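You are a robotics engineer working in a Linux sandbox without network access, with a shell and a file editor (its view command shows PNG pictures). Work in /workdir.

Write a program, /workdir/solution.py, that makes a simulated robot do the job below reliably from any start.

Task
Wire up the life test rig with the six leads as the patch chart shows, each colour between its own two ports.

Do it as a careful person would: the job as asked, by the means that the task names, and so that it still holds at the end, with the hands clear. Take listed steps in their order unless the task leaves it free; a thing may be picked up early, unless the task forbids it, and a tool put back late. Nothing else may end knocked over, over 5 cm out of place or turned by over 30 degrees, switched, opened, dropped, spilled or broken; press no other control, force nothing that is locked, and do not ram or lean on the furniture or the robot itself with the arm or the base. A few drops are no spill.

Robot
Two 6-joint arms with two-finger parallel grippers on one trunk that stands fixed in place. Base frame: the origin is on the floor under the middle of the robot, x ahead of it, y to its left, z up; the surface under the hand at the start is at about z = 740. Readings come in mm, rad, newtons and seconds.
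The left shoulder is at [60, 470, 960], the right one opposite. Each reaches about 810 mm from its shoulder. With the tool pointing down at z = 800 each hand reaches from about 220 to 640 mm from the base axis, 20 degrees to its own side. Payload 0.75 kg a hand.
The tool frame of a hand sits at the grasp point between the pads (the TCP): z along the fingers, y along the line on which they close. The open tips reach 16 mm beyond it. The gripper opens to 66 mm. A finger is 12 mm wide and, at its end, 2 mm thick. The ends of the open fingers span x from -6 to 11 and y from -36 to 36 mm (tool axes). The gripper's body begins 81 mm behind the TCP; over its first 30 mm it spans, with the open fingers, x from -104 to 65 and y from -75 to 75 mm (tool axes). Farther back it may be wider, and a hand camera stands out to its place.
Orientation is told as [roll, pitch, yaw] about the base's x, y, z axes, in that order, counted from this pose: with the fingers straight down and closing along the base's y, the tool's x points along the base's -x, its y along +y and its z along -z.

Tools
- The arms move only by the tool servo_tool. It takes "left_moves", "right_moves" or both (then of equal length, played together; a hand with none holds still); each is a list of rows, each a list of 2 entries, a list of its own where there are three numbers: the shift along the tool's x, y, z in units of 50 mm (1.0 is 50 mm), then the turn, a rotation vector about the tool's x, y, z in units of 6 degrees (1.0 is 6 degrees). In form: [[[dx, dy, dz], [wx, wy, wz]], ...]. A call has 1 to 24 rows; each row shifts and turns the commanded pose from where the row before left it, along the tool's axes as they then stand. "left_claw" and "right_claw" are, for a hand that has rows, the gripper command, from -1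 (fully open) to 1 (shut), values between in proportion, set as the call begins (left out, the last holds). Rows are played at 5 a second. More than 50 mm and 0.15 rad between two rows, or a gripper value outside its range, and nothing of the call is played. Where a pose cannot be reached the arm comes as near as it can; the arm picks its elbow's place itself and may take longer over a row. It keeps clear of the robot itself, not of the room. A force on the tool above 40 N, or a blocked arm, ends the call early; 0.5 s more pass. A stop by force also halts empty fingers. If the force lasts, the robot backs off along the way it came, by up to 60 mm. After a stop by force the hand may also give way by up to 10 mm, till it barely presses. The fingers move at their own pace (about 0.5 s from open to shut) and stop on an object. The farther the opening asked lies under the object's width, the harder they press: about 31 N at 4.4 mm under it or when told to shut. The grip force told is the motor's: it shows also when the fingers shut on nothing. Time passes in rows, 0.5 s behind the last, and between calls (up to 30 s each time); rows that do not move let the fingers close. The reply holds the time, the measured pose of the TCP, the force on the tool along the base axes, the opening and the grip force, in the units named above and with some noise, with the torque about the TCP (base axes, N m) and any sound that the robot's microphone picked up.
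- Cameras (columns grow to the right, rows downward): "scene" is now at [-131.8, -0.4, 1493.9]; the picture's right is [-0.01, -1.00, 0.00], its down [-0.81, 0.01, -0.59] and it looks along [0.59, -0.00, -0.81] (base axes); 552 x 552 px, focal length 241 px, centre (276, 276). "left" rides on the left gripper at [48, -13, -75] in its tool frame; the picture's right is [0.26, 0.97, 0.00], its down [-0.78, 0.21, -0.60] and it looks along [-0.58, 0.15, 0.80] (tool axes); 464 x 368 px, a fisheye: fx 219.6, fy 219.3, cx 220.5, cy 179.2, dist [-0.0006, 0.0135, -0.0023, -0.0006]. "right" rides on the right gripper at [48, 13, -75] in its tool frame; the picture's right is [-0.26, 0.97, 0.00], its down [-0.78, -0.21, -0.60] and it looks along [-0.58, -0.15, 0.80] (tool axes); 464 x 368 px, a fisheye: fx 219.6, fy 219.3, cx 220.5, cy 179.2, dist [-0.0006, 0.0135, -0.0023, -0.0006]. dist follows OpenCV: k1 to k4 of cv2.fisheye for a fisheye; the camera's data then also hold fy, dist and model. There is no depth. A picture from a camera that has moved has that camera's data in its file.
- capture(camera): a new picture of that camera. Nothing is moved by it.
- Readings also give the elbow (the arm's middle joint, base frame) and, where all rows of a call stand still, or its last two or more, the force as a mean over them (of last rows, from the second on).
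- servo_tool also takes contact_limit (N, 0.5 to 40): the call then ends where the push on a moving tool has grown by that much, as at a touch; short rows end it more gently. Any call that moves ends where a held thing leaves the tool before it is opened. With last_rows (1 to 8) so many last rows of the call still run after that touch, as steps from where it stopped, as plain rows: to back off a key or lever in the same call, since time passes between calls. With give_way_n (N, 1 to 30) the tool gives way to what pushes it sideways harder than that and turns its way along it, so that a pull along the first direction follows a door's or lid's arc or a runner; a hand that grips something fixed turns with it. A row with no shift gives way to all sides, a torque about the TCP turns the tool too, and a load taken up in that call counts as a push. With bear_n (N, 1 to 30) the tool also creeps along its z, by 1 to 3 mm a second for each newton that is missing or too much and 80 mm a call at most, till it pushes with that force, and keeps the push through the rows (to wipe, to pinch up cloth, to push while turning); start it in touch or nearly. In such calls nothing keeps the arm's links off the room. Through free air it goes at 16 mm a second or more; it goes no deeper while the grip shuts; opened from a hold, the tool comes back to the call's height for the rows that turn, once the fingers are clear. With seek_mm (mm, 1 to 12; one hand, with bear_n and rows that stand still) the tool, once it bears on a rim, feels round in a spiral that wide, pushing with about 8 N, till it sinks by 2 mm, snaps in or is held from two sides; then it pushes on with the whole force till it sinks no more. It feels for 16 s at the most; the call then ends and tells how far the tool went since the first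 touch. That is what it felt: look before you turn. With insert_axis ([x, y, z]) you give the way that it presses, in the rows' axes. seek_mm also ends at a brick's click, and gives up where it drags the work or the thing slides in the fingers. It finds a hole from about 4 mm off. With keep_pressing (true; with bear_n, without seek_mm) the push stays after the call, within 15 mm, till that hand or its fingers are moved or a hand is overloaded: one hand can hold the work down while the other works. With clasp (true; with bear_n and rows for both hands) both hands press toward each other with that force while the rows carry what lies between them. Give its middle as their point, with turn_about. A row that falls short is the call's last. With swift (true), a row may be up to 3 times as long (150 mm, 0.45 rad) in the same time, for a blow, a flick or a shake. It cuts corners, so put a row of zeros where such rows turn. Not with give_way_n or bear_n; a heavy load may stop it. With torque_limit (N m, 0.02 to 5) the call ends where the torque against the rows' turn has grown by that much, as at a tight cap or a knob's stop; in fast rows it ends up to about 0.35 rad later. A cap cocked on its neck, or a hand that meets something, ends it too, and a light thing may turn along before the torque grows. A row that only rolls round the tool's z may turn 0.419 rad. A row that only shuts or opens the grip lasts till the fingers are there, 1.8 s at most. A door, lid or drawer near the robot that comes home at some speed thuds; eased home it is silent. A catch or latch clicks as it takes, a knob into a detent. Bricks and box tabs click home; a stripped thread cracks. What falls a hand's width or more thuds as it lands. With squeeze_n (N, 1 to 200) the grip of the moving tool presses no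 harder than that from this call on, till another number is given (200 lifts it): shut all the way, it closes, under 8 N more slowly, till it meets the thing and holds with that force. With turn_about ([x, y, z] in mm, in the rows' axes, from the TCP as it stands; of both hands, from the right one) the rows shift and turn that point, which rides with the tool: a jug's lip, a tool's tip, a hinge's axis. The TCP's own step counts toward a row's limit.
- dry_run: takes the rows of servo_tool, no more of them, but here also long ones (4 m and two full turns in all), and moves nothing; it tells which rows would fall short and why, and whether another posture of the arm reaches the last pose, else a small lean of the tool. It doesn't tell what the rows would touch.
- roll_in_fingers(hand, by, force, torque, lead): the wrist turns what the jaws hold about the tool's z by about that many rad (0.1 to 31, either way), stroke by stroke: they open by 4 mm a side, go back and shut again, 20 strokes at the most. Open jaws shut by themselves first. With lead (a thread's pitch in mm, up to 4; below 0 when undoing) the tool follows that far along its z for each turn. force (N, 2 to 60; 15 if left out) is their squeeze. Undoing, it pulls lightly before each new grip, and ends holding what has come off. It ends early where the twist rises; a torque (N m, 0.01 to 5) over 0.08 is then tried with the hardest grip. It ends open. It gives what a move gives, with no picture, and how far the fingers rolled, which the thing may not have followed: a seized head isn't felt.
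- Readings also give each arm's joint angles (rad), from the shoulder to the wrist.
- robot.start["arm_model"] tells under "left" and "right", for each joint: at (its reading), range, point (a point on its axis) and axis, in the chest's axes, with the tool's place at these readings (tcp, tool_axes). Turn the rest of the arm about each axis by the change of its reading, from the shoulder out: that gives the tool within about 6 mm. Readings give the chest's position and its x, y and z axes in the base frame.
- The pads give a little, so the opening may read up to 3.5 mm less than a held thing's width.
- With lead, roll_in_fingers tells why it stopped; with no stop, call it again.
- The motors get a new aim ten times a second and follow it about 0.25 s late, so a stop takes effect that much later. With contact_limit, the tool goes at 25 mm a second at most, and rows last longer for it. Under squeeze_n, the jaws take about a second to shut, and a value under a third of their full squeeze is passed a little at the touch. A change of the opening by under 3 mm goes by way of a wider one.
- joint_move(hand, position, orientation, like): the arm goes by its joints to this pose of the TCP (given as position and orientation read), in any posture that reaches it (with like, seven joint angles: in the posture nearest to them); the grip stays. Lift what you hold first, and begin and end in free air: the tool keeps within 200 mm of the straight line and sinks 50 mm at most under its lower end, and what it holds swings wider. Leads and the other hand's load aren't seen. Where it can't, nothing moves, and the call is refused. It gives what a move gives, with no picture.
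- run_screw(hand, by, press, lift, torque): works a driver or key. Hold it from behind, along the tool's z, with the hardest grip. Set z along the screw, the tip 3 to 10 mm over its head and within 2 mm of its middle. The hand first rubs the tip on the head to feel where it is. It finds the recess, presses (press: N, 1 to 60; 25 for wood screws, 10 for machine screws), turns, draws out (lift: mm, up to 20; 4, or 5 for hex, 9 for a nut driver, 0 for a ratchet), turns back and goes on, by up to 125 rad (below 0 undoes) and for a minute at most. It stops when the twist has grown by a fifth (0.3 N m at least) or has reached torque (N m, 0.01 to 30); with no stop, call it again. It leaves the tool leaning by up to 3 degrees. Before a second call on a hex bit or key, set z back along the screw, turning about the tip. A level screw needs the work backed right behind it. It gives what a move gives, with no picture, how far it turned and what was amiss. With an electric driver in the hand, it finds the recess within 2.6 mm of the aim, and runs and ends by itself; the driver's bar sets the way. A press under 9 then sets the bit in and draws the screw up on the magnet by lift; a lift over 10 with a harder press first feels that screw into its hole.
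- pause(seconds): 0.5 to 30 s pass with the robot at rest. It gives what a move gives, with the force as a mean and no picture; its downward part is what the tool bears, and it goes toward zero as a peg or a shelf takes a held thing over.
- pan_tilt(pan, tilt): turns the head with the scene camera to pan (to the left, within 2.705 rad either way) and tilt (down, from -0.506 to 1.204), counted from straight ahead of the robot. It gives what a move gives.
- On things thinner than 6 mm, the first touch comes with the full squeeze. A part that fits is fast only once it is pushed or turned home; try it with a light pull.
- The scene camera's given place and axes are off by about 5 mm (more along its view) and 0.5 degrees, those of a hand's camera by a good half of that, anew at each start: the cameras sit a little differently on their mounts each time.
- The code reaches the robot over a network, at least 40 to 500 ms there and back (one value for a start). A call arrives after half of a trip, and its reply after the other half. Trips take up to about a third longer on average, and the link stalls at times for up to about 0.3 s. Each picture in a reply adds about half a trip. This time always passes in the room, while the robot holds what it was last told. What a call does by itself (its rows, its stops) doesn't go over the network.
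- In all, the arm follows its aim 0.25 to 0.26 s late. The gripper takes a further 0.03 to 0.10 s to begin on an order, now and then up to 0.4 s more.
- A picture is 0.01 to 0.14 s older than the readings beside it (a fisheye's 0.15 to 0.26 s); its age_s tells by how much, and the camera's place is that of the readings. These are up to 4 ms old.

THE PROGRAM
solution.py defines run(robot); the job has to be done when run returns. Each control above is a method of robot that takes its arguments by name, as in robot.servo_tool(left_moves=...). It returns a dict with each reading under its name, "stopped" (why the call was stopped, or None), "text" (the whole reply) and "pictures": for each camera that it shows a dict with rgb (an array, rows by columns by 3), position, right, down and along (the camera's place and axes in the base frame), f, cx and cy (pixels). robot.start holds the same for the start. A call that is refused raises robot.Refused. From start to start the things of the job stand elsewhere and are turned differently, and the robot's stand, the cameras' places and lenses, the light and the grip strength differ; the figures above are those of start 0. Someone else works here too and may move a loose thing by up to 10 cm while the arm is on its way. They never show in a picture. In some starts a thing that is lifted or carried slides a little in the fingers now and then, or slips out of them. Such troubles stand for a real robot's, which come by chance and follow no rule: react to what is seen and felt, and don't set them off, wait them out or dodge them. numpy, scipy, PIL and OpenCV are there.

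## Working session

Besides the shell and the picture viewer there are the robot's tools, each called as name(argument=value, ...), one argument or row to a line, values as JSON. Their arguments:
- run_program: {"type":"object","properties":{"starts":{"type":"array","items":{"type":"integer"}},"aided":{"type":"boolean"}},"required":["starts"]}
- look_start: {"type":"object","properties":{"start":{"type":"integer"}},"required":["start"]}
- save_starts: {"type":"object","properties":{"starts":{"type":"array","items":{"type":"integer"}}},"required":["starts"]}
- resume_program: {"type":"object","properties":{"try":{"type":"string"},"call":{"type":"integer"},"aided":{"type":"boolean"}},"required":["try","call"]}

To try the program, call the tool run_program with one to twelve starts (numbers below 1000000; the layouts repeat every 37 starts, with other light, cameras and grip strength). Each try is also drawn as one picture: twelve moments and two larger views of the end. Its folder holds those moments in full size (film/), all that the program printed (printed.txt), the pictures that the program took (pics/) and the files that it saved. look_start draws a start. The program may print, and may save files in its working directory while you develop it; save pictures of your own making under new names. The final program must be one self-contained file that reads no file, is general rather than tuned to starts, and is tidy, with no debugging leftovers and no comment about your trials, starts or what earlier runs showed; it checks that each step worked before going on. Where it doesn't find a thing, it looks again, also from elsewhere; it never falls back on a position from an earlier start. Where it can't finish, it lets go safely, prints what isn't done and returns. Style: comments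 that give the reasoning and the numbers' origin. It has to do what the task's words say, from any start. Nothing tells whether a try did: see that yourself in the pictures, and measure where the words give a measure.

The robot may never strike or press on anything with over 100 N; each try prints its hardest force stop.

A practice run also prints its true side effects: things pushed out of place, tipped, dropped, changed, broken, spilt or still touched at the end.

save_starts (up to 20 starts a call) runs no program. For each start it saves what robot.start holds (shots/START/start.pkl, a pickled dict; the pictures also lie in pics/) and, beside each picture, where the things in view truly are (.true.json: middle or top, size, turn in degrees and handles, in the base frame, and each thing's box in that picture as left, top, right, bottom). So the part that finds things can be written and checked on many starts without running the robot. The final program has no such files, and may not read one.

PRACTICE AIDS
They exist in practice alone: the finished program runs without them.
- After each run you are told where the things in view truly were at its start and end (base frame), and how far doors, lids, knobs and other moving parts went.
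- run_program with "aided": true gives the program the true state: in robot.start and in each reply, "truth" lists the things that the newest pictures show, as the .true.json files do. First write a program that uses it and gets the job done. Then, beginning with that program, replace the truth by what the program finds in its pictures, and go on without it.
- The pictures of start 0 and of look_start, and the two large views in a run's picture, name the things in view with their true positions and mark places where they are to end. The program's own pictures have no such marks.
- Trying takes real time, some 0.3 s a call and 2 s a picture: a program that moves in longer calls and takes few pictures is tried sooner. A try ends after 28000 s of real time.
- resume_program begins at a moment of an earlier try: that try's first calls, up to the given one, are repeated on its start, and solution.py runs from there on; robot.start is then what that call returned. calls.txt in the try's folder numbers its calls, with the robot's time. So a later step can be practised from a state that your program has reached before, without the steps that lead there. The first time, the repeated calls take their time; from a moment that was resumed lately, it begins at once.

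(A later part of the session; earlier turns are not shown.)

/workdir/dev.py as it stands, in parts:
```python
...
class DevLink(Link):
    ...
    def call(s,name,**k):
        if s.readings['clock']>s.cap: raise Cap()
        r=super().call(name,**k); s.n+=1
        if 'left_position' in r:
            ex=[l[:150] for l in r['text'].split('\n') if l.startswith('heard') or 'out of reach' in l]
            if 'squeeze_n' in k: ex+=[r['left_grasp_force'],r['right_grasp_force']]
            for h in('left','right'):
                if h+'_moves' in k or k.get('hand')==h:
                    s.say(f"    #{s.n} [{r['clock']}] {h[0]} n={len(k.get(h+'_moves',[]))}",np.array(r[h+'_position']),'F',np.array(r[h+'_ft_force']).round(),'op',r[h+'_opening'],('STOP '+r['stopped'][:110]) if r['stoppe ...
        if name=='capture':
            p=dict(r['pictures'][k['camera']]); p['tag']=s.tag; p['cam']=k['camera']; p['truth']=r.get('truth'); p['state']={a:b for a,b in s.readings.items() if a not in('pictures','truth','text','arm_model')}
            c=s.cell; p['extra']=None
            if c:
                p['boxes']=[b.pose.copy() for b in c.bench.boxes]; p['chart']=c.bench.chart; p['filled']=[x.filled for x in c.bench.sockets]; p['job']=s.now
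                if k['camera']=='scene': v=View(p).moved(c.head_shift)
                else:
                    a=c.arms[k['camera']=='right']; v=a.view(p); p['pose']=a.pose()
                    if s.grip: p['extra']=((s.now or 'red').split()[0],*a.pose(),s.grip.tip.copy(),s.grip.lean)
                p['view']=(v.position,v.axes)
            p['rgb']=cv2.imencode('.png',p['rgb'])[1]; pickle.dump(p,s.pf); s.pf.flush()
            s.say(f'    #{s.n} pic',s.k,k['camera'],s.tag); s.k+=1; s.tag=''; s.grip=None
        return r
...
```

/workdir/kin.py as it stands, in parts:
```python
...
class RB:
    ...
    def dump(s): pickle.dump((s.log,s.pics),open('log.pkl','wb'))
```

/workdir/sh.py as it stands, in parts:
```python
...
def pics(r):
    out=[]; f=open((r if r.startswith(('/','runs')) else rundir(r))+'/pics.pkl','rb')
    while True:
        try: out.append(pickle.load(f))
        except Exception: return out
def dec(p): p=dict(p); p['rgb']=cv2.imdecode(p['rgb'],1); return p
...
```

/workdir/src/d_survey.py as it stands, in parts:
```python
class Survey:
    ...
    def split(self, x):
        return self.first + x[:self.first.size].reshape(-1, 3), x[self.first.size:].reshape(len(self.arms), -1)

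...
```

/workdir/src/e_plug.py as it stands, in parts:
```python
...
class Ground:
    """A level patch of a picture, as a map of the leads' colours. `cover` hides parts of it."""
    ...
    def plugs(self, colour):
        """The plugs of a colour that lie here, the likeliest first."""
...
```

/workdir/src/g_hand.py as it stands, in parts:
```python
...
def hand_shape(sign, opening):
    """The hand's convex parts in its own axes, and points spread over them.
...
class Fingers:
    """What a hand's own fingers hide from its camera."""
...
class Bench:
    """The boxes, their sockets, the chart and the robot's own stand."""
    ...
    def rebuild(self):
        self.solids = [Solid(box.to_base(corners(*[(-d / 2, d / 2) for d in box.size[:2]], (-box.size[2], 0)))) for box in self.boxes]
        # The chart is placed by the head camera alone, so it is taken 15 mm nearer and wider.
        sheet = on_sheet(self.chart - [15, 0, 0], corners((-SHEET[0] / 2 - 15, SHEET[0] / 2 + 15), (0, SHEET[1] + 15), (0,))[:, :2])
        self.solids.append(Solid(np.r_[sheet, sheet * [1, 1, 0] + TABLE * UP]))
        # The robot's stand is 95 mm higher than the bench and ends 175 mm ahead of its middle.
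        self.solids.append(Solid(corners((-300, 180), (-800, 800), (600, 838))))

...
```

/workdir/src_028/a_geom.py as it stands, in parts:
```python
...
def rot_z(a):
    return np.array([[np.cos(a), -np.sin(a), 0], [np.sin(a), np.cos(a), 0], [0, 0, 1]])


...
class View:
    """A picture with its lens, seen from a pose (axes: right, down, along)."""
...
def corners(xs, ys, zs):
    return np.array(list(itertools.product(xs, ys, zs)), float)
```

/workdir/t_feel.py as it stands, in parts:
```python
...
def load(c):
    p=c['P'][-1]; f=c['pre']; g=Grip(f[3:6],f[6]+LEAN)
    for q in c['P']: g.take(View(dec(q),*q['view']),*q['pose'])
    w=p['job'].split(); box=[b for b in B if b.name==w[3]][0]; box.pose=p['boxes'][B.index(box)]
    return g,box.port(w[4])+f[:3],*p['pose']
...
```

```bash
cd /workdir && cat src/c_box.py src/d_survey.py src/f_chart.py
```

```text
class Box:
    """One of the three units. Its own axes: x to the back, y to the left, origin mid-panel."""

    def __init__(self, name, size, pitch, row, ports, ink):
        self.name, self.size, self.ink = name, np.array(size, float), ink
        middle = (len(ports) - 1) / 2
        self.ports = {p: np.array([row, (middle - i) * pitch, 0.0]) for i, p in enumerate(ports)}
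        self.pose = np.zeros(3)  # x, y and yaw
        # A mark is a word, a port or a display: letters under 2.5 mm apart run together.
        words = cv2.dilate((ink > 0.5).astype(np.uint8), np.ones((1, int(2.5 * INK_SCALE)), np.uint8))
        self.marks = []
        for x, y, w, h, _ in cv2.connectedComponentsWithStats(words)[2][1:]:
            centre = (np.array(ink.shape) / 2 - [y + h / 2, x + w / 2]) / INK_SCALE
            self.marks.append((np.r_[centre, 0.0], np.array([h + 5 * INK_SCALE, w + 2.5 * INK_SCALE, 0]) / 2 / INK_SCALE))

    @property
    def top(self):
        return TABLE + self.size[2]

    def to_base(self, points, pose=None):
        x, y, yaw = self.pose if pose is None else pose
        return np.asarray(points) @ rot_z(yaw).T + [x, y, self.top]

    def to_own(self, points):
        return (np.asarray(points) - [*self.pose[:2], self.top]) @ rot_z(self.pose[2])

    def port(self, name):
        return self.to_base(self.ports[name])

    def distance(self, points):
        """How far points lie outside the box's outline, seen from above (negative inside)."""
        over = np.abs(self.to_own(points)[..., :2]) - self.size[:2] / 2
        return norm(np.maximum(over, 0), axis=-1) + np.minimum(over.max(-1), 0)

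    def ink_at(self, own):
        place = (np.array(self.ink.shape) - 1) / 2 - own[..., :2] * INK_SCALE
        return cv2.remap(self.ink, place[..., ::-1].astype(np.float32), None, cv2.INTER_LINEAR)


def vertex(a, b, c):
    return float(np.clip((a - c) / (2 * (a - 2 * b + c) - 1e-9), -0.5, 0.5))


def peak_of(score, y, x):
    """The place of a local maximum, to a fraction of a pixel."""
    return np.array([x + vertex(*score[y, x - 1:x + 2]), y + vertex(*score[y - 1:y + 2, x])])


RING = np.array([[a, b, 0] for a in (-1, 0, 1) for b in (-1, 0, 1) if a or b], float)


def match_marks(view, boxes, reach, keep=1):
    """Look for each mark within `reach` pixels of where this view should show it.

    Gives (box, the mark's place on it, pixel, correlation), for up to `keep` places a mark.
    A mark that a finger, a lead or a plug covers correlates badly and drops out.
    """
    border = reach + 2
    grey = cv2.copyMakeBorder(cv2.GaussianBlur(view.grey(), (0, 0), 0.6), *[border] * 4, cv2.BORDER_REPLICATE)
    found = []
    for box in boxes:
        if view.position[2] < box.top + 15:
            continue
        for centre, half in box.marks:
            outline = view.pixels(box.to_base(centre + RING * half))
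            if not view.shows(outline, 1).all() or min(cv2.minAreaRect(outline.astype(np.float32))[1]) < 4.5:
                continue
            (x0, y0), (x1, y1) = np.floor(outline.min(0)).astype(int), np.ceil(outline.max(0)).astype(int) + 1
            fine = 2 if (x1 - x0) * (y1 - y0) > 900 else 4
            grid = np.meshgrid(*[(np.arange(a * fine, b * fine) + 0.5) / fine - 0.5 for a, b in ((x0, x1), (y0, y1))])
            own = box.to_own(view.on_level(np.stack(grid, -1), box.top))
            inside = np.all(np.abs(own - centre)[..., :2] < half[:2], -1).astype(np.float32)
            patch, mask = (cv2.resize(a, (x1 - x0, y1 - y0), interpolation=cv2.INTER_AREA)
                           for a in (box.ink_at(own) * inside, inside))
            patch = 1 - cv2.GaussianBlur(patch, (0, 0), 0.85, borderType=cv2.BORDER_CONSTANT)
            area = grey[y0 + 1:y1 + 2 * border - 1, x0 + 1:x1 + 2 * border - 1]
            score = cv2.matchTemplate(area, patch, cv2.TM_CCOEFF_NORMED, mask=(mask > 0.7).astype(np.float32))
            score = np.nan_to_num(score, nan=0, posinf=0, neginf=0)
            tops = (score == cv2.dilate(score, np.ones((5, 5)))) & (score > 0.62) & (score < 1.001)
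            places = sorted(np.argwhere(tops[1:-1, 1:-1]) + 1, key=lambda p: -score[p[0], p[1]])
            for y, x in places[:keep]:
                pixel = view.pixels(box.to_base(centre)) + peak_of(score, y, x) - (reach + 1)
                found.append((box, centre, pixel, float(score[y, x])))
    return found


def pixel_error(correlation):
    """A clean match is good to a quarter pixel; a partly covered one to about one."""
    return 0.2 + 3.0 * (1 - np.asarray(correlation))


def solve(residuals, spread, start=None, rounds=8, scale=2.0):
    """Least squares with a Gaussian prior round zero, in which outliers count less and less.

    `residuals` gives one row per observation, in units of its error; `spread` holds the
    prior's standard deviations.
    """
    spread = np.asarray(spread, float)
    x = np.zeros(len(spread)) if start is None else np.array(start, float) / spread
    for k in range(rounds):
        r = residuals(x * spread)
        jac = np.stack([(residuals((x + 1e-3 * e) * spread) - r) / 1e-3 for e in np.eye(len(x))], -1)
        width = scale * max(1, 2 ** (rounds - 4 - k))
        weight = 1 / (1 + (r * r).mean(1) / width ** 2)
        info = np.einsum("n,nki,nkj->ij", weight, jac, jac) + np.eye(len(x))
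        x = x - np.linalg.solve(info, np.einsum("n,nki,nk->i", weight, jac, r) + x)
    return x * spread


def common_turn(view, found, tolerance):
    """The turn of the camera that most matches agree on, tried from pairs of them."""
    want = unit(np.array([b.to_base(c) for b, c, _, _ in found]) - view.position)
    seen = view.rays([f[2] for f in found])
    mark = np.unique(want.round(6), axis=0, return_inverse=True)[1].ravel()
    worth = np.array([f[3] for f in found]) - 0.5
    best, answer = 0, None
    pairs = np.argwhere(np.triu((np.abs(np.arccos(np.clip(want @ want.T, -1, 1)) - np.arccos(np.clip(seen @ seen.T, -1, 1)))
                                 < tolerance) & (want @ want.T < np.cos(0.12))))
    for pair in sorted(pairs, key=lambda p: -worth[p].sum())[:600]:
        u, _, vt = np.linalg.svd(want[pair].T @ seen[pair])
        turn = u @ np.diag([1, 1, np.linalg.det(u @ vt)]) @ vt
        fit = worth * np.maximum(0, 1 - (norm(seen @ turn.T - want, axis=1) / tolerance) ** 2)
        total = ndimage.maximum(fit, mark, np.unique(mark)).sum()
        if total > best and np.trace(turn) > 1 + 2 * np.cos(0.3):
            best, answer = total, (vector_of(turn), [f for f, w in zip(found, fit) if w > 0])
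    return answer


def view_change(view, found, shift, turn, start=None, trust=None):
    """The change of a view's pose that brings these matches into place; `shift` and `turn` tell how far
    off it may be. With `trust`, marks on other boxes than that one count less, because the boxes' places
    are known less well than their print."""
    points, pixels = np.array([b.to_base(c) for b, c, _, _ in found]), np.array([f[2] for f in found])
    error = np.array([[pixel_error(f[3]) + 0.4 * (trust is not None and f[0] is not trust)] for f in found])
    return solve(lambda change: (view.moved(change).pixels(points) - pixels) / error, np.repeat([shift, turn], 3), start)


def locate(view, boxes, shift, turn, trust=None):
    """Correct a view's pose by the print on the boxes. Gives the corrected view and the matches that
    bear it out, or None."""
    reach = int(view.focal[0] * (2.5 * turn + 2 * shift / 120)) + 3
    found = match_marks(view, boxes, min(reach, 60), keep=3)
    agreed = common_turn(view, found, 0.02 + shift / 400) if len(found) > 2 else None
    if agreed is None:
        return None
    change, found = np.r_[0, 0, 0, agreed[0]], agreed[1]
    for reach in (7, 3, 2, 0):
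        if len(found) < 3:
            return None
        change = view_change(view, found, shift, turn, change, trust)
        if reach:
            found = match_marks(view.moved(change), boxes, reach)
    view = view.moved(change)
    found = [f for f in found if norm(view.pixels(f[0].to_base(f[1])) - f[2]) < 1.5]
    return (view, found) if len(found) >= 4 else None


def level_grid(centre, half, z, step):
    """Points of a level rectangle, laid out as a map: x up, y to the left."""
    xs, ys = (c + np.arange(h, -h - 1e-6, -step) for c, h in zip(centre, half))
    return np.stack(np.broadcast_arrays(xs[:, None], ys[None, :], float(z)), -1)


def spot_box(view, box, around=(520, 0, 0), reach=(200, 380, 0.6), step=2.5):
    """Find a box's panel in a picture of the head camera, within `reach` of a pose. Gives the correlation and the pose."""
    grid = level_grid(around[:2], np.add(reach[:2], step * (box.size[1] / 2 // step + 12)), box.top, step)
    seen = np.log(view.sample(view.grey(), grid) + 10)
    # Only the print is compared, not the light that falls on it.
    seen = seen - cv2.GaussianBlur(seen, (0, 0), 12 / step)
    best = (-1.0, None)
    patch = level_grid((0, 0), [step * (box.size[1] / 2 // step + 12)] * 2, 0, step / 4)
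    for yaw in around[2] + np.arange(-reach[2], reach[2] + 0.01, 0.03):
        own = patch @ rot_z(yaw)
        over = (np.abs(own[..., :2]) - box.size[:2] / 2).max(-1)
        # Ink gives back about a fifth of the panel's light, what lies round it about half; the
        # camera's pixels are about 4 mm wide there.
        light = np.where(over < 0, 1 - 0.8 * box.ink_at(own), 0.5).astype(np.float32)
        light = np.log(cv2.GaussianBlur(light, (0, 0), 2.6 * 4 / step)[::4, ::4])
        light, mask = light - cv2.GaussianBlur(light, (0, 0), 12 / step), (over < 3)[::4, ::4].astype(np.float32)
        score = np.nan_to_num(cv2.matchTemplate(seen, light, cv2.TM_CCOEFF_NORMED, mask=mask), nan=0, posinf=0, neginf=0)
        y, x = np.unravel_index(score.argmax(), score.shape)
        if best[0] < score[y, x] < 1:
            best = (float(score[y, x]), np.r_[grid[y + len(light) // 2, x + len(light) // 2, :2], yaw])
    return best
class Survey:
    """The boxes' poses and both arms' errors, fitted together to the print seen by the hands."""

    def __init__(self, boxes, arms):
        self.boxes, self.arms, self.sights = boxes, arms, []
        self.first = np.array([b.pose for b in boxes])
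        self.estimate = np.zeros(3 * len(boxes) + len(arms) * len(ARM_SPREAD))

    def add(self, arm, view, found):
        owners = np.array([self.boxes.index(f[0]) for f in found])
        own, pixels = np.array([f[1] for f in found]), np.array([f[2] for f in found])
        points = np.array([b.to_base(c) for b, c, _, _ in found])
        # Beyond the fitted errors a camera's pose scatters by about 1 mm and 0.3 degrees, which
        # moves all marks of one picture together.
        scatter = np.stack([(view.moved(d).pixels(points) - view.pixels(points)).ravel()
                            for d in np.diag([1.0] * 3 + [0.005] * 3)], -1)
        cov = np.diag(np.repeat(pixel_error([f[3] for f in found]), 2) ** 2) + scatter @ scatter.T
        self.sights.append((arm, arm.q.copy(), view.picture, owners, own, pixels, np.linalg.inv(np.linalg.cholesky(cov))))

    def split(self, x):
        return self.first + x[:self.first.size].reshape(-1, 3), x[self.first.size:].reshape(len(self.arms), -1)

    def misses(self, x):
        poses, errors = self.split(x)
        rows = []
        for arm, q, picture, owners, own, pixels, whiten in self.sights:
            points = np.stack([b.to_base(own, p) for b, p in zip(self.boxes, poses)])[owners, np.arange(len(own))]
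            seen = arm.view(picture, q, errors[self.arms.index(arm)]).pixels(points)
            rows.append((whiten @ (seen - pixels).ravel()).reshape(-1, 2))
        return np.concatenate(rows)

    def fit(self, rounds=8):
        # The head camera placed the boxes to about 10 mm and 3 degrees.
        spread = np.r_[np.tile([10, 10, 0.05], len(self.boxes)), np.tile(ARM_SPREAD, len(self.arms))]
        self.estimate = solve(self.misses, spread, self.estimate, rounds)
        poses, errors = self.split(self.estimate)
        for box, pose in zip(self.boxes, poses):
            box.pose = pose
        for arm, error in zip(self.arms, errors):
            arm.error = error
# ---------------------------------------------------------------------------
# The patch chart: an A3 sheet that leans back by 30 degrees. On it, u runs to
# the left from the middle and v up from the lower edge. Each row holds a bar in
# the lead's colour and, for each end, a stripe in the box's colour and a dark
# label with the port's name.
# ---------------------------------------------------------------------------
SHEET, SHEET_LEAN = np.array([420.0, 297.0]), rad(30)
ROWS = 242.0 - 43 * np.arange(6)
LABELS, LABEL_SIZE, STRIPES = (66.0, -176.0), np.array([50.0, 31.0]), (200.0, -42.0)
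# log(red, green, blue) of the bars against the paper.
BARS = {"red": (-0.3, -1.2, -1.2), "green": (-1.0, -0.4, -0.85), "blue": (-1.1, -0.75, -0.25),
        "yellow": (0.0, -0.1, -0.75), "black": (-1.5, -1.5, -1.5), "white": (0.05, 0.05, 0.05)}
# How much a box's stripe darkens the paper's red and blue.
STRIPE_SHADE = {"battery": (-0.3, -0.3), "sample": (-0.1, -0.25), "counter": (-0.75, -0.5)}


def sheet_grid(centre, half, step):
    """Places (u, v) of a rectangle on the sheet, laid out as one reads it."""
    return np.stack(np.meshgrid(*[c + np.arange(h, -h - 1e-6, -step) for c, h in zip(centre, half)]), -1)


def on_sheet(pose, places):
    axes = rot_z(pose[2]) @ rot_y(SHEET_LEAN)
    return places @ axes[:, 1:].T + [pose[0], pose[1], TABLE]


def chart_pattern(view, step=5.0):
    """The picture and the sheet's layout, both with even light taken out, and the layout's places."""
    grey = np.log(view.grey() + 10)
    places = sheet_grid((0, 160), (230, 155), step)
    u, v = places[..., 0], places[..., 1]
    label = (np.abs(u[..., None] - LABELS).min(-1) < LABEL_SIZE[0] / 2) & (np.abs(v[..., None] - ROWS).min(-1) < LABEL_SIZE[1] / 2)
    title = (np.abs(u - 5) < 195) & (np.abs(v - 283) < 11)
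    pattern = ((np.abs(u) < SHEET[0] / 2) & (v < SHEET[1] + 5)) - label * 1.0 - title * 0.4
    pattern = cv2.GaussianBlur(pattern.astype(np.float32), (0, 0), 0.7)
    return cv2.GaussianBlur(grey, (0, 0), 0.7) - cv2.GaussianBlur(grey, (0, 0), 8), pattern - cv2.GaussianBlur(pattern, (0, 0), 32 / step), places


def spot_chart(view, behind, step=5.0):
    """Find the chart by the pattern of its labels. Gives the correlation and (x, y, yaw) of its foot."""
    grey, pattern, places = chart_pattern(view, step)
    band, best = sheet_grid((0, 160), (630, 155), step), (-1.0, None)
    for x, yaw in itertools.product(behind[0] + np.arange(0, 260, 12), np.arange(-0.35, 0.36, 0.05)):
        pose = np.array([x, behind[1], yaw])
        score = cv2.matchTemplate(view.sample(grey, on_sheet(pose, band)), pattern, cv2.TM_CCOEFF_NORMED)[0]
        if score.max() > best[0]:
            best = (score.max(), pose + (400 - step * score.argmax()) * heading(yaw + np.pi / 2))
    fit = minimize(lambda p: -np.corrcoef(view.sample(grey, on_sheet(p, places)).ravel(), pattern.ravel())[0, 1], best[1],
                   method="Nelder-Mead", options={"initial_simplex": best[1] + np.r_[np.zeros((1, 3)), np.diag([5, 4, 0.02])], "maxfev": 120})
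    return -fit.fun, fit.x


def label_of(box, port, blur):
    """How a port's label should look, a pixel to the mm: the panel's word, as large as fits."""
    centre, half = min(box.marks, key=lambda mark: norm(mark[0] - box.ports[port] - [-22, 0, 0]))
    word = box.ink_at(centre + level_grid((0, 0), half[:2], 0, 0.25))
    x, y, w, h = cv2.boundingRect((word > 0.5).astype(np.uint8))
    scale = min(43 / w, 22 / h)
    move = np.array([[scale, 0, 24.5 - scale * (x + w / 2 - 0.5)], [0, scale, 15 - scale * (y + h / 2 - 0.5)]])
    label = cv2.warpAffine(cv2.GaussianBlur(word, (0, 0), 0.5 / scale), move, (50, 31))
    return cv2.GaussianBlur(np.pad(label, 8, constant_values=1), (0, 0), blur)[10:-10, 10:-10]


def chart_evidence(view, pose, boxes):
    """How well each row's bar fits each colour, and each end's label and stripe each port."""
    light = np.log(view.rgb.astype(np.float32) + 8)

    def patch(centre, half):
        return view.sample(light, on_sheet(pose, sheet_grid(centre, half, 1.0)))

    def shade(centre, half, beside):
        return np.mean(patch(centre, half), (0, 1)) - np.median(patch(np.add(centre, beside), half), (0, 1))

    bars = np.array([shade((0, v), (25, 3), (0, 21)) for v in ROWS])
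    colours = -norm(bars[:, None] - np.array(list(BARS.values())), axis=2)
    pixel = norm(on_sheet(pose, SHEET * [0, 0.5]) - view.position) / view.focal[0]
    labels = [[label_of(box, port, k * pixel) for k in (0.45, 0.7)] for box in boxes for port in box.ports]
    shades = np.array([STRIPE_SHADE[box.name] for box in boxes for _ in box.ports])
    ports = []
    for v, (u, stripe) in itertools.product(ROWS, zip(LABELS, STRIPES)):
        seen = np.exp(patch((u, v), LABEL_SIZE / 2 + 4).mean(2))
        words = [max(cv2.matchTemplate(seen, t, cv2.TM_CCOEFF_NORMED).max() for t in pair) for pair in labels]
        ports.append(words - 0.3 * norm(shade((stripe, v + 12), (1, 2), (-25, 0))[[0, 2]] - shades, axis=1))
    return colours, np.array(ports)


def best_match(scores):
    """The best one-to-one matching of rows to columns, and its lead over the next best."""
    rows, columns = linear_sum_assignment(scores, maximize=True)
    others = []
    for cell in zip(rows, columns):
        barred = scores.copy()
        barred[cell] = -1e3
        others.append(barred[linear_sum_assignment(barred, maximize=True)].sum())
    return columns, scores[rows, columns].sum() - max(others)
```

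```bash
cd /workdir && ls; ls runs | tail -30; cat sh.py; cat t_feel.py; cat zg.py
```

```text
__pycache__
ba.pkl
ba.py
ba2.py
boxes.pkl
crop.py
dep.pkl
dev.py
dups.py
errm.py
exp_pick.py
fake.py
fits.pkl
held.pkl
ins.pkl
kin.py
layouts.pkl
lg.py
lib0.py
mk0.py
mk1.py
mk3.py
mkins.py
old
pics
pk.py
pk2.py
rep.py
runs
sh.py
sheet.py
shots
solution.py
src
src_028
st_drift.py
st_grip.py
st_land.py
st_lat.py
st_lay.py
st_peck.py
st_pk.py
start0
stiff.py
stiff2.py
t_blk.py
t_box.py
t_chart0.py
t_chart1.py
t_chart2.py
t_col.py
t_cov.py
t_feas.py
t_feas2.py
t_feel.py
t_feel2.py
t_fin.py
t_fit.py
t_front.py
t_hand.py
t_held.py
t_held2.py
t_held3.py
t_init.py
t_lay.py
t_maps.py
t_pin.py
t_pin2.py
t_plug.py
t_raw.py
t_reach.py
t_reach2.py
t_relay.py
t_ring.py
t_seat.py
t_seat2.py
t_smoke.py
t_smoke2.py
t_spot.py
t_stg.py
tpl0.pkl
tpl1.pkl
tpl2.pkl
tpl3.pkl
tpl4.pkl
tr.py
trk.pkl
trk.py
v
zg.py
zo.py
zoom.py
zz.py
026_start1
026_start10
026_start11
026_start3
026_start7
027_start1
027_start12
027_start7
027_start9
028_start37
028_start38
028_start39
028_start40
028_start41
028_start42
028_start43
028_start44
028_start45
028_start46
028_start47
028_start48
029_start37
030_start39
030_start41
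030_start44
030_start45
031_start39
031_start41
031_start44
031_start45
import sys,glob,pickle,cv2,numpy as np
from sheet import sheet
def rundir(r):
    if '_' in r: a,b=r.split('_'); return f'/workdir/runs/{int(a):03d}_start{b}'
    return glob.glob(f'/workdir/runs/{int(r):03d}_*')[0]
def pics(r):
    out=[]; f=open((r if r.startswith(('/','runs')) else rundir(r))+'/pics.pkl','rb')
    while True:
        try: out.append(pickle.load(f))
        except Exception: return out
def dec(p): p=dict(p); p['rgb']=cv2.imdecode(p['rgb'],1); return p
if __name__=='__main__':
    from lib0 import project
    sc=float(sys.argv[1]); cols=int(sys.argv[2]); ims=[]
    for a in sys.argv[3:]:
        if '_' in a: P=pics(a); r=a; continue
        for i in (range(*map(int,a.split(':'))) if ':' in a else [int(a)]):
            if i>=len(P): break
            p=dec(P[i]); im=p['rgb']
            if p['cam']=='scene':
                c=project(p,[400,50,780]).astype(int); im=cv2.resize(im[c[1]-95:c[1]+55,c[0]-95-30:c[0]+95+30],(464,int(464*150/250)),interpolation=cv2.INTER_CUBIC)
            else: im=im[::-1,::-1]
            im=cv2.resize(im,None,fx=sc,fy=sc,interpolation=cv2.INTER_CUBIC)
            cv2.putText(im,f"{r} {i%len(P)} {p['cam'][0]} {p['tag']}",(5,14),0,0.5,(255,255,0),2); ims.append(im)
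    sheet(ims,cols)
from pk import *
num=lambda l:[float(x) for x in re.findall(r'-?\d+\.?\d*',l)]
def cases(run):
  for d in sorted(glob.glob(f'runs/{run:03d}_*')):
    r=f'{run}_'+d.split('start')[1]; P=pics(r); hist=[]; c=None
    for l in open(d+'/log.txt'):
        m=re.match(r'    #(\d+) pic (\d+) \w+ ?(\w*)',l)
        if m:
            k=int(m[2])
            if m[3]=='grip': hist=[]
            if P[k]['extra']: hist.append(k)
        if l.startswith('sight goal'):
            f=num(l)
            if c is not None and 'old' not in c: c['old']=f
        if l.startswith('FEEL'):
            if c: yield c
            c=dict(r=r,P=[P[i] for i in hist[-3:]],k=k,pre=f,far=num(l)[0],seat=None,miss=[]); pushes=[]
        if l.startswith('  push') and c: pushes.append(num(l))
        if l.startswith('PECK') and c:
            if 'True' in l: c['seat']=min(pushes,key=lambda p:abs(p[3]+6))[1:3]
            else: c['miss'].append(pushes[-1][1:4])
            pushes=[]
    if c: yield c
def load(c):
    p=c['P'][-1]; f=c['pre']; g=Grip(f[3:6],f[6]+LEAN)
    for q in c['P']: g.take(View(dec(q),*q['view']),*q['pose'])
    w=p['job'].split(); box=[b for b in B if b.name==w[3]][0]; box.pose=p['boxes'][B.index(box)]
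    return g,box.port(w[4])+f[:3],*p['pose']
if __name__=='__main__':
  E=[]
  for c in cases(31):
    g,goal,tcp,axes=load(c); tip=lambda:tcp+axes@g.tip; eye=tcp+axes@g.view.position; R=rot_z(bearing(axes[:,2]))
    g.tip+=(g.tip-g.view.position)*(goal-tip())[2]/(tip()-eye)[2]
    t=time.time(); s=g.measure((7,1.2),0.42,0,(axes.T@rot_z(bearing(tip()-eye))).T[:2])
    d=(axes@(g.tip-c['old'][3:6]))@R
    prof=g.scores.max((1,2))
    print(c['r'],c['k'],'far %.1f'%c['far'],'lean old %.2f new %.2f'%(c['old'][6],g.lean-LEAN),'score %.2f %.2f'%(c['old'][7],s),'d',fmt(d),'seat',c['seat'],len(c['miss']))
    if c['seat']: E.append([*c['seat'],*(c['seat']+d[:2])])
  E=np.array(E); print(E.mean(0),E.std(0))
# zoom on the held plug with the fitted outline and the port as located: zg.py 31_45 155 156 ...
from pk import *
num=lambda l:[float(x) for x in re.findall(r'-?\d+\.?\d*',l)]
ims=[]
for a in sys.argv[1:]:
    if '_' in a:
        r=a; P=pics(a); fit={}
        for l in open(rundir(a)+'/log.txt'):
            m=re.match(r'    #(\d+) pic (\d+)',l)
            if m: k=int(m[2])
            if l.startswith('sight goal'): fit[k]=num(l)
            if l.startswith('plan'): w=l.split(); port=(w[4],w[5])
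            if m: fit['p',k]=port if 'port' in dir() else None
        continue
    k=int(a); p=dec(P[k]); v=View(p,*p['view']); tcp,axes=p['pose']; f=fit[k]; B=mk()
    for b,x in zip(B,p['boxes']): b.pose=x
    box=[b for b in B if b.name==fit['p',k][0]][0]; goal=box.port(fit['p',k][1])+f[:3]
    tip,lean=np.array(f[3:6]),f[6]+LEAN
    pts,_=held_edges(np.sign(((v.position-tcp)@axes-tip)[1]),False); o=v.pixels(tcp+(tip+pts@Grip.frame(lean))@axes.T)
    c=v.pixels(tcp+axes@tip).astype(int); Z=6; x0,y0=c[0]-55,c[1]-20
    im=cv2.resize(p['rgb'][y0:y0+105,x0:x0+110],None,fx=Z,fy=Z,interpolation=cv2.INTER_CUBIC); im=(255*(im/im.max())**0.7).astype(np.uint8)
    for u in o.reshape(-1,2): cv2.circle(im,tuple(((u-[x0,y0]+0.5)*Z).astype(int)),1,(255,0,255),-1)
    for rr in(2,7):
        for u in v.pixels(goal+rr*heading(np.arange(0,6.28,0.4))): cv2.circle(im,tuple(((u-[x0,y0]+0.5)*Z).astype(int)),1,(0,255,255),-1)
    im=im[::-1,::-1].copy(); cv2.putText(im,f'{r} {k}',(5,18),0,0.6,(255,255,0),2); ims.append(im)
sheet(ims,3)
```

```bash
cd /workdir && cat st_lay.py; cat t_feel2.py; cat rep.py; cat lg.py; python - <<'E'
import json,glob
f=sorted(glob.glob('shots/3/pics/*scene*.true.json')+glob.glob('shots/3/*scene*.true.json'))[0]
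d=json.load(open(f))
print(str(d)[:3000])
E
```

```text
from pk import *
num=lambda l:[float(x) for x in re.findall(r'-?\d+\.?\d*',l)]
R={True:[],False:[]}
for run in sys.argv[1:]:
  for d in sorted(glob.glob(f'runs/{int(run):03d}_*')):
    laid=None; ins={}
    for l in open(d+'/log.txt'):
        if l.startswith('plan'):
            w=l.split(); col=w[1]; laid=None if w[-1]=='None' else num(l[l.index('['):]); free=not ins.get(col)
        if l.startswith('PECK') and 'True' in l: ins[col]=1
        if l.startswith('TROUBLE'): laid=None
        if l.startswith('inspect') and laid:
            v=np.array(num(l)[3:]).reshape(-1,4)
            if len(v):
                p=v[norm(v[:,:2]-laid[:2],axis=1).argmin()]; e=(p[:2]-laid[:2])@rot_z(laid[2])[:2,:2]
                R[free].append([*e,wrap(p[2]-laid[2])])
            else: R[free].append([99,99,3])
            laid=None
for k,v in R.items():
    v=np.array(v); print('free' if k else 'tied',len(v),'median',np.median(v,0),'|.| 50/75/90',np.percentile(np.abs(v),[50,75,90],axis=0).T); print(np.sort(np.abs(v[:,2])).round(2))
from t_feel import *
for c in cases(31):
    if (c['r'],c['k']) not in (('31_45',156),('31_45',164),('31_45',120),('31_39',26)): continue
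    for sel in ([0],[1],[2],[0,1,2]):
        cc=dict(c,P=[c['P'][i] for i in sel]); g,goal,tcp,axes=load(cc)
        g.tip+=20*(g.frame(LEAN)-g.frame(g.lean))[0]; g.lean=LEAN; t0=g.tip.copy()
        g.measure((6,1.5),0.42,20)
        pv=np.arange(-.42,.43,.03); pv=pv[pv<.16]
        print(c['r'],c['k'],sel,'%.2f'%(g.lean-LEAN),fmt(g.tip),' '.join('%.2f'%x for x in g.scores.max((1,2))[4:]))
print(pv[4:])
import sys,glob,re
for d in sorted(glob.glob(f'/workdir/runs/{int(sys.argv[1]):03d}_*'),key=lambda s:int(s.split('start')[-1])):
    if len(sys.argv)>2 and d.split('start')[-1] not in sys.argv[2:]: continue
    out=d.split('start')[-1]+':'; n=''
    for l in open(d+'/log.txt'):
        w=l.split()
        if l.startswith('    #'): n=w[0]
        if l.startswith('plan'): out+=f' |{n} {w[1][:3]} {w[4][0]}{w[5][:3]} '+w[6][0].upper()+('' if l.strip().endswith('None') else 'stage')
        elif l.startswith('TROUBLE'): out+=f' !!{n} '+l[8:48].strip()+'!!'
        elif l.startswith(('CRASH','END','NOTE','CAP','SHAKE','AUDIT','FAST','TANGLE')) or re.match(r'\w*Error',l): out+=' '+l.strip()[:70]
        elif l.startswith('FEEL'): out+=f' f{float(w[1]):.0f}'
        elif l.startswith('lay '): out+=' lay'
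        elif l.startswith('standing'): out+=f'({float(w[1]):.0f})'
        elif l.startswith('PECK'): out+=f' ok' if w[2]=='True' else f' x{float(w[3]):.0f}'
        elif 'swept' in l: out+=' sw'
        elif 'STOP' in l: out+=' STOP'+w[0]
    print(out)
import sys,glob,re
# lg.py RUN_START from to [all]: log lines between call numbers
r,s=sys.argv[1].split('_'); a,b=int(sys.argv[2]),int(sys.argv[3]); n=0
for l in open(f'/workdir/runs/{int(r):03d}_start{s}/log.txt'):
    m=re.match(r'    #(\d+)',l)
    if m: n=int(m[1])
    if a<=n<=b and (len(sys.argv)>4 or ' n=' not in l or 'STOP' in l or 'heard' in l): print(l.rstrip()[:200])
{'time_s': 0.0, 'things': [{'name': 'red lead', 'centre': [584.0, 478.0, 744.0], 'corners': [[661.0, 523.0, 742.0], [643.0, 544.0, 742.0], [486.0, 435.0, 746.0], [518.0, 403.0, 746.0]], 'top_z': 747.0, 'box': [180, 235, 201, 262]}, {'name': 'red plug', 'centre': [466.0, 420.0, 746.0], 'size': [13.0, 13.0, 54.0], 'yaw': -54.0, 'tilt': 90, 'foot_top_z': [740.0, 753.0]}, {'name': 'green lead', 'centre': [461.0, -328.0, 743.0], 'corners': [[551.0, -333.0, 742.0], [545.0, -307.0, 742.0], [355.0, -321.0, 746.0], [365.0, -358.0, 746.0]], 'top_z': 747.0, 'box': [359, 263, 380, 300]}, {'name': 'green plug', 'centre': [331.0, -328.0, 746.0], 'size': [13.0, 13.0, 54.0], 'yaw': -74.0, 'tilt': 90, 'foot_top_z': [740.0, 753.0], 'box': [370, 300, 377, 312]}, {'name': 'green plug', 'centre': [341.0, -364.0, 746.0], 'size': [13.0, 13.0, 54.0], 'yaw': -74.0, 'tilt': 90, 'foot_top_z': [740.0, 753.0], 'box': [379, 298, 386, 310]}, {'name': 'black lead', 'centre': [500.0, -192.0, 748.0], 'corners': [[577.0, -212.0, 747.0], [422.0, -126.0, 746.0], [403.0, -159.0, 746.0], [560.0, -249.0, 752.0]], 'top_z': 756.0, 'box': [320, 256, 348, 287]}, {'name': 'black plug', 'centre':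 [400.0, -114.0, 746.0], 'size': [13.0, 13.0, 54.0], 'yaw': -120.0, 'tilt': 90, 'foot_top_z': [740.0, 753.0], 'box': [313, 282, 320, 292]}, {'name': 'black plug', 'centre': [381.0, -146.0, 746.0], 'size': [13.0, 13.0, 54.0], 'yaw': -120.0, 'tilt': 90, 'foot_top_z': [740.0, 753.0]}, {'name': 'yellow lead', 'centre': [597.0, 471.0, 744.0], 'corners': [[686.0, 454.0, 744.0], [507.0, 522.0, 747.0], [496.0, 489.0, 748.0], [675.0, 426.0, 742.0]], 'top_z': 749.0, 'box': [175, 232, 206, 259]}, {'name': 'yellow plug', 'centre': [484.0, 533.0, 746.0], 'size': [13.0, 13.0, 54.0], 'yaw': -115.0, 'tilt': 90, 'foot_top_z': [740.0, 753.0], 'box': [166, 257, 175, 265]}, {'name': 'yellow plug', 'centre': [473.0, 498.0, 747.0], 'size': [13.0, 13.0, 54.0], 'yaw': -110.0, 'tilt': 88, 'foot_top_z': [739.0, 755.0], 'box': [173, 259, 181, 268]}, {'name': 'blue lead', 'centre': [407.0, 350.0, 743.0], 'corners': [[495.0, 339.0, 742.0], [494.0, 365.0, 742.0], [301.0, 359.0, 746.0], [312.0, 323.0, 746.0]], 'top_z': 747.0, 'box': [195, 262, 215, 298]}, {'name': 'blue plug', 'centre': [277.0, 352.0, 746.0], 'size': [13.0, 13.0, 54.0], 'yaw': -74.0, 'tilt': 90, 'foot_top_z': [740.0, 753.0], 'box': [194, 298, 198, 311]}, {'name': 'blue plug', 'centre': [288.0, 315.0, 746.0], 'size': [13.0, 13.0, 54.0], 'yaw': -74.0, 'tilt': 90, 'foot_top_z': [740.0, 753.0], 'box': [204, 297, 208, 309]}, {'name': 'white lead', 'centre': [616.0, -171.0, 743.0], 'corners': [[695.0, -132.0, 742.0], [680.0, -110.0, 742.0], [522.0, -215.0, 746.0], [545.0, -246.0, 746.0]], 'top_z': 747.0, 'box': [325, 244, 346, 266]}, {'name': 'white plug', 'centre': [502.0, -230.0, 746.0], 'size': [13.0, 13.0, 54.0], 'yaw': -54.0, 'tilt': 90, 'foot_top_z': [740.0, 753.0], 'box': [339, 265, 348, 274]}]}
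```

```bash
cd /workdir && cat pk.py | head -40; cat t_smoke.py; cat t_relay.py; python - <<'E'
import json,glob,collections
c=collections.Counter()
for f in glob.glob('shots/*/pics/*.true.json')+glob.glob('shots/*/*.true.json'):
    for t in json.load(open(f))['things']: c[t['name']]+=1
print(c)
E
```

```text
import sys,re
from sh import *
from dev import *
def pecks(r):
    """all contact pictures of a run: dicts with picture, outcome"""
    P=pics(r); out=[]; k=None; first=None
    for l in open(rundir(r)+'/log.txt'):
        m=re.match(r'    #(\d+) pic (\d+)',l)
        if m: k=int(m[2])
        if l.startswith('sight goal'): first=k
        if l.startswith('PECK'):
            w=l.replace('(',' ').replace(')',' ').split()
            out.append(dict(run=r,k=k,first=first,p=P[k],p0=P[first],n=int(w[1]),ok=w[2]=='True',depth=float(w[3]),seen=np.array(w[5:8],float),guess=np.array(w[8:11],float)))
    return out
B=mk()
def setup(p):
    p=dec(p); v=View(p,*p['view'])
    for b,x in zip(B,p['boxes']): b.pose=x
    w=p['job'].split(); box=[b for b in B if b.name==w[3]][0]
    loc=None
    for boxes,shift,turn in((B,2,.015),([box],3,.03),(B,4,.04)):
        loc=locate(v,boxes,shift,turn,box)
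        if loc and sum(m[0] is box for m in loc[1])>=2: break
    return p,v,box,w[4],loc
def zoom(p,c,S=6,h=34,w=24):
    x0,y0=int(c[0])-w,int(c[1])-h//2
    im=cv2.resize(p['rgb'][y0:y0+2*h-14,x0:x0+2*w],None,fx=S,fy=S,interpolation=cv2.INTER_CUBIC)
    return im,lambda q:tuple((((np.asarray(q)-[x0,y0]+.5)*S-.5)*16).round().astype(int))
if __name__=='__main__':
    ims=[]
    for a in sys.argv[1:]:
        if '_' in a: P=pics(a); r=a; continue
        for i in (range(*map(int,a.split(':'))) if ':' in a else [int(a)]):
            p,v,box,port,loc=setup(P[i]); col,_,_,tip,al=p['extra']; tcp,ax=p['pose']
            im,f=zoom(p,v.pixels(tcp+ax@tip),4.6)
            g=Grip(tip,al); frame=np.array([g.along,[0,1,0],unit(np.cross([0,1,0],g.along))])
            pts,_=held_edges(np.sign(((v.position-tcp)@ax-g.tip)[1]))
            for e in pts:
                q=v.pixels(tcp+(g.tip+e@frame)@ax.T); cv2.line(im,f(q[0]),f(q[-1]),(255,0,0),1,cv2.LINE_AA,4)
            if loc:
from fake import *
from sh import pics,dec,sheet
import time,sys,dev
class LL:
    def say(s,*a):
        if V or a[0]=='hang' and H: print('   ',*map(fmt,a))
    def keep(s): pass
V='v' in sys.argv; H='h' in sys.argv
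dev.L=LL(); ims=[]
COL=dict(red=(255,0,0),green=(0,255,0),blue=(60,120,255),yellow=(255,255,0),white=(255,255,255),black=(0,0,0))
for s in map(int,sys.argv[1].split(',')):
    cell=cell_from(sorted(glob.glob(f'runs/028_start{s}/state*.pkl'),key=lambda f:int(f.split('state')[-1][:-4]))[0],s-37); job=Job(cell); cell.link.capture=lambda c:None
    P=[p for p in pics(f'28_{s}') if p['cam']=='scene']; v=View(dec(P[1])).moved(cell.head_shift)
    job.ground=Ground(v,(450,30),(260,600),cell.bench.solids); done=[]
    g=level_grid((450,30),(270,620),TABLE+5,1.8); im=np.ascontiguousarray(cv2.remap(v.rgb,v.pixels(g).astype(np.float32),None,cv2.INTER_CUBIC))
    px=lambda p:(int((650-p[1])/1.8),int((720-p[0])/1.8))
    def arrow(p,a,c,t=2): cv2.arrowedLine(im,px(p-20*heading(a)),px(p+25*heading(a)),COL[c],t)
    for col in job.order():
        t=time.process_time(); c0=cell.link.readings['clock']; out=f'{s} {col}'
        pl=job.ground.plugs(col)[:2]; job.tried=[]
        try:
          for step in range(5):
            if not job.sockets(col,False): break
            (socket,taker),*later=job.course(col)
            plan=job.plan(pl,job.ground,taker)
            if not plan: out+=' NONE'; break
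            plug,grasp,laid=plan
            cell.travel(grasp.arm,grasp.joints(plug,HOVER),opening=JAWS); job.touch_down(grasp,plug); grasp.arm.play([grasp.arm.aim],opening=0); cell.held=grasp
            grip=grasp.grip(plug,*grasp.arm.pose())
            if laid:
                c=''
                if not job.sockets(col,True):
                    c,e=job.trails(col,grasp.arm,plug.place,laid.place[None],np.array([laid.angle])); c='%.0f'%c[0]
                    cv2.polylines(im,[np.array([px(e[0]),px(laid.shifted(-STRAIGHT,0).place),px(laid.place)])],False,COL[col],1); cv2.circle(im,px(e[0]),4,COL[col],1)
                job.lay(laid); pl=[laid]; out+=f' | {grasp.arm.side[0]} t{grasp.turn:.0f} {grasp.tilt:.1f} lay {fmt(laid.place[:2])} {laid.angle:.1f} {c}'; arrow(laid.place,laid.angle,col,1); continue
            ins=Insertion(cell,taker,socket,grip); ins.sight=lambda:None; ins.measure=lambda *a:None; ins.standing=lambda:0
            if later:
                place,landing=job.landing_for_port(col,taker,plug.place,socket,later[0][1]); via=job.paying_out(plug.place,landing,socket.place,ins.posture)
                pl=[Plug(col,place,bearing(landing-socket.place),1)]; arrow(place,pl[0].angle,col); out+=f' land d{norm((place-socket.place)[:2]):.0f}'
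            else: via=job.overhead(job.sockets(col,True)[0],socket.place,55)
            miss=sum(taker.passing(taker.q,p) is None for p in via)
            ins.approach(via); ins.release(); out+=f' | {taker.side[0]} {socket.box.name[0]}{socket.name} b{len(ins.beside())}'+(f' miss{miss}' if miss else '')
        except Trouble as e: out+=f' TROUBLE {e}'; job.let_go(col)
        job.ground.evidence[col]*=0
        print(out,'cpu %.1f sim %.0f'%(time.process_time()-t,cell.link.readings['clock']-c0),flush=True)
    ims.append(im)
sheet(ims,2)
from fake import *
import sys
s=44; st=sorted(glob.glob(f'runs/028_start{s}/state*.pkl'),key=lambda f:int(f.split('state')[-1][:-4]))[0]
cell=cell_from(st,1); job=Job(cell); P0=[b.pose.copy() for b in cell.bench.boxes]; c0=cell.bench.chart.copy()
TILTS=(10,-10,25,-25,37,-37)
for dx,dy in [(0,-60),(0,-30),(0,0),(0,15),(0,30),(0,45),(0,60),(0,100),(20,30),(30,30)]:
    for b,p in zip(cell.bench.boxes,P0): b.pose=p+[dx,dy,0]
    cell.bench.chart=c0+[dx,dy,0]; cell.front=187.5+dx; cell.bench.rebuild()
    places,turns=job.poses(); tips=places+29*heading(turns); room=np.minimum(job.room(places),job.room(tips))
    free=(room>18)&(tips[...,0]>cell.front+25)&(np.abs(places[...,1])<300)&(places[...,0]<420)
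    out=f'{dx} {dy}'
    for tilts in (TILTS,TILTS+(-45,)):
      F={}
      for arm in cell.arms:
        for sp,rm in((SPARE,8),(SPARE/3,1)):
            f=np.zeros(turns.shape,bool); w=(np.abs(places[...,1])<320)&(places[...,0]<440)
            for t in(0,np.pi):
                for ti in tilts:
                    u=w&~f; f[u]=Grasp(arm,t,rad(ti)).possible(cell.bench,places[u],turns[u],sp,rm)
            F[arm.side,rm]=f
      for g,t in(('left','right'),('right','left')):
        ch=ndimage.gaussian_filter(F[t,1]*1.,(.45,.45,1.2),mode=('nearest','nearest','wrap'))*free*F[g,8]; k=np.unravel_index(ch.argmax(),ch.shape)
        out+=f' | {g[0]}>{t[0]} {ch.max():.2f} at {fmt(places[k][:2])} {turns[k]:.1f}'
    print(out,flush=True)
Counter({'green plug': 150, 'black plug': 150, 'yellow plug': 150, 'blue plug': 150, 'red plug': 147, 'red lead': 75, 'green lead': 75, 'black lead': 75, 'yellow lead': 75, 'blue lead': 75, 'white lead': 75, 'white plug': 3})
```

```bash
cd /workdir && cat > t_full.py <<'E'
# scores of true and false plug matches in inspect / hover pictures
from pk import *
num=lambda l:[float(x) for x in re.findall(r'-?\d+\.?\d*',l)]
class FF:
    def __init__(s,p):
        s.tcp,s.axes=p['pose']; s.parts=hand_shape(1 if p['cam']=='right' else -1,round(p['state'][p['cam']+'_opening']))[0][:2]
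    hides=Fingers.hides
def looks(run):
  for d in sorted(glob.glob(f'runs/{run:03d}_*')):
    r=f'{run}_'+d.split('start')[1]; P=pics(r)
    for l in open(d+'/log.txt'):
        m=re.match(r'    #(\d+) pic (\d+) \w+ ?(\w*)',l)
        if m: k=int(m[2])
        if l.startswith('=='): col=l.split()[1]
        if l.startswith('plan'): place=num(l[l.index('('):])[:2]
        if l.startswith('inspect'): yield r,k,P[k],col,np.r_[num(l)[:2],746.5],85
        if l.startswith('hover'): yield r,k,P[k],col,np.r_[place,746.5],22
def ground(p,place,half):
    bench=Bench(B); bench.chart=p['chart']
    for b,x in zip(B,p['boxes']): b.pose=x
    bench.rebuild(); p=dec(p)
    return Ground(View(p,*p['view']),place,(half,half),bench.solids+[FF(p)])
if __name__=='__main__':
  out=[]
  for run in map(int,sys.argv[2:]):
   for n,(r,k,p,col,place,half) in enumerate(looks(run)):
    if n%2!=int(sys.argv[1]): continue
    g=ground(p,place,half); T=[t for t in (p['truth'] or []) if t['name']==col+' plug']
    for q in g.plugs(col):
        d=min([norm(np.array(t['centre'][:2])-q.place[:2]) for t in T] or [-1])
        pts=q.place+corners(np.arange(-20,32,2.),np.arange(-14,14.1,1),(0,))@rot_z(q.angle).T
        out.append(dict(r=r,k=k,col=col,half=half,score=q.score,d=d,nT=len(T),place=q.place,angle=q.angle,e=g.at(g.evidence[col],pts).reshape(-1,29),seen=g.at(g.seen*1.0,pts).reshape(-1,29),pixel=g.pixel))
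  pickle.dump(out,open(f'full{sys.argv[1]}.pkl','wb'))
E
time (python t_full.py 0 28 31 & python t_full.py 1 28 31; wait)
python - <<'E'
import pickle,numpy as np
o=pickle.load(open('/workdir/full0.pkl','rb'))+pickle.load(open('/workdir/full1.pkl','rb'))
print(len(o))
import collections
print(collections.Counter((x['col'],x['nT']) for x in o))
E
```

```text
1366
Counter({('yellow', 2): 360, ('blue', 2): 264, ('black', 2): 238, ('green', 2): 157, ('red', 2): 155, ('white', 0): 116, ('white', 2): 32, ('white', 1): 21, ('blue', 1): 14, ('yellow', 1): 6, ('red', 1): 2, ('black', 1): 1})
real	3m49.238s
user	7m2.031s
sys	0m17.364s
```

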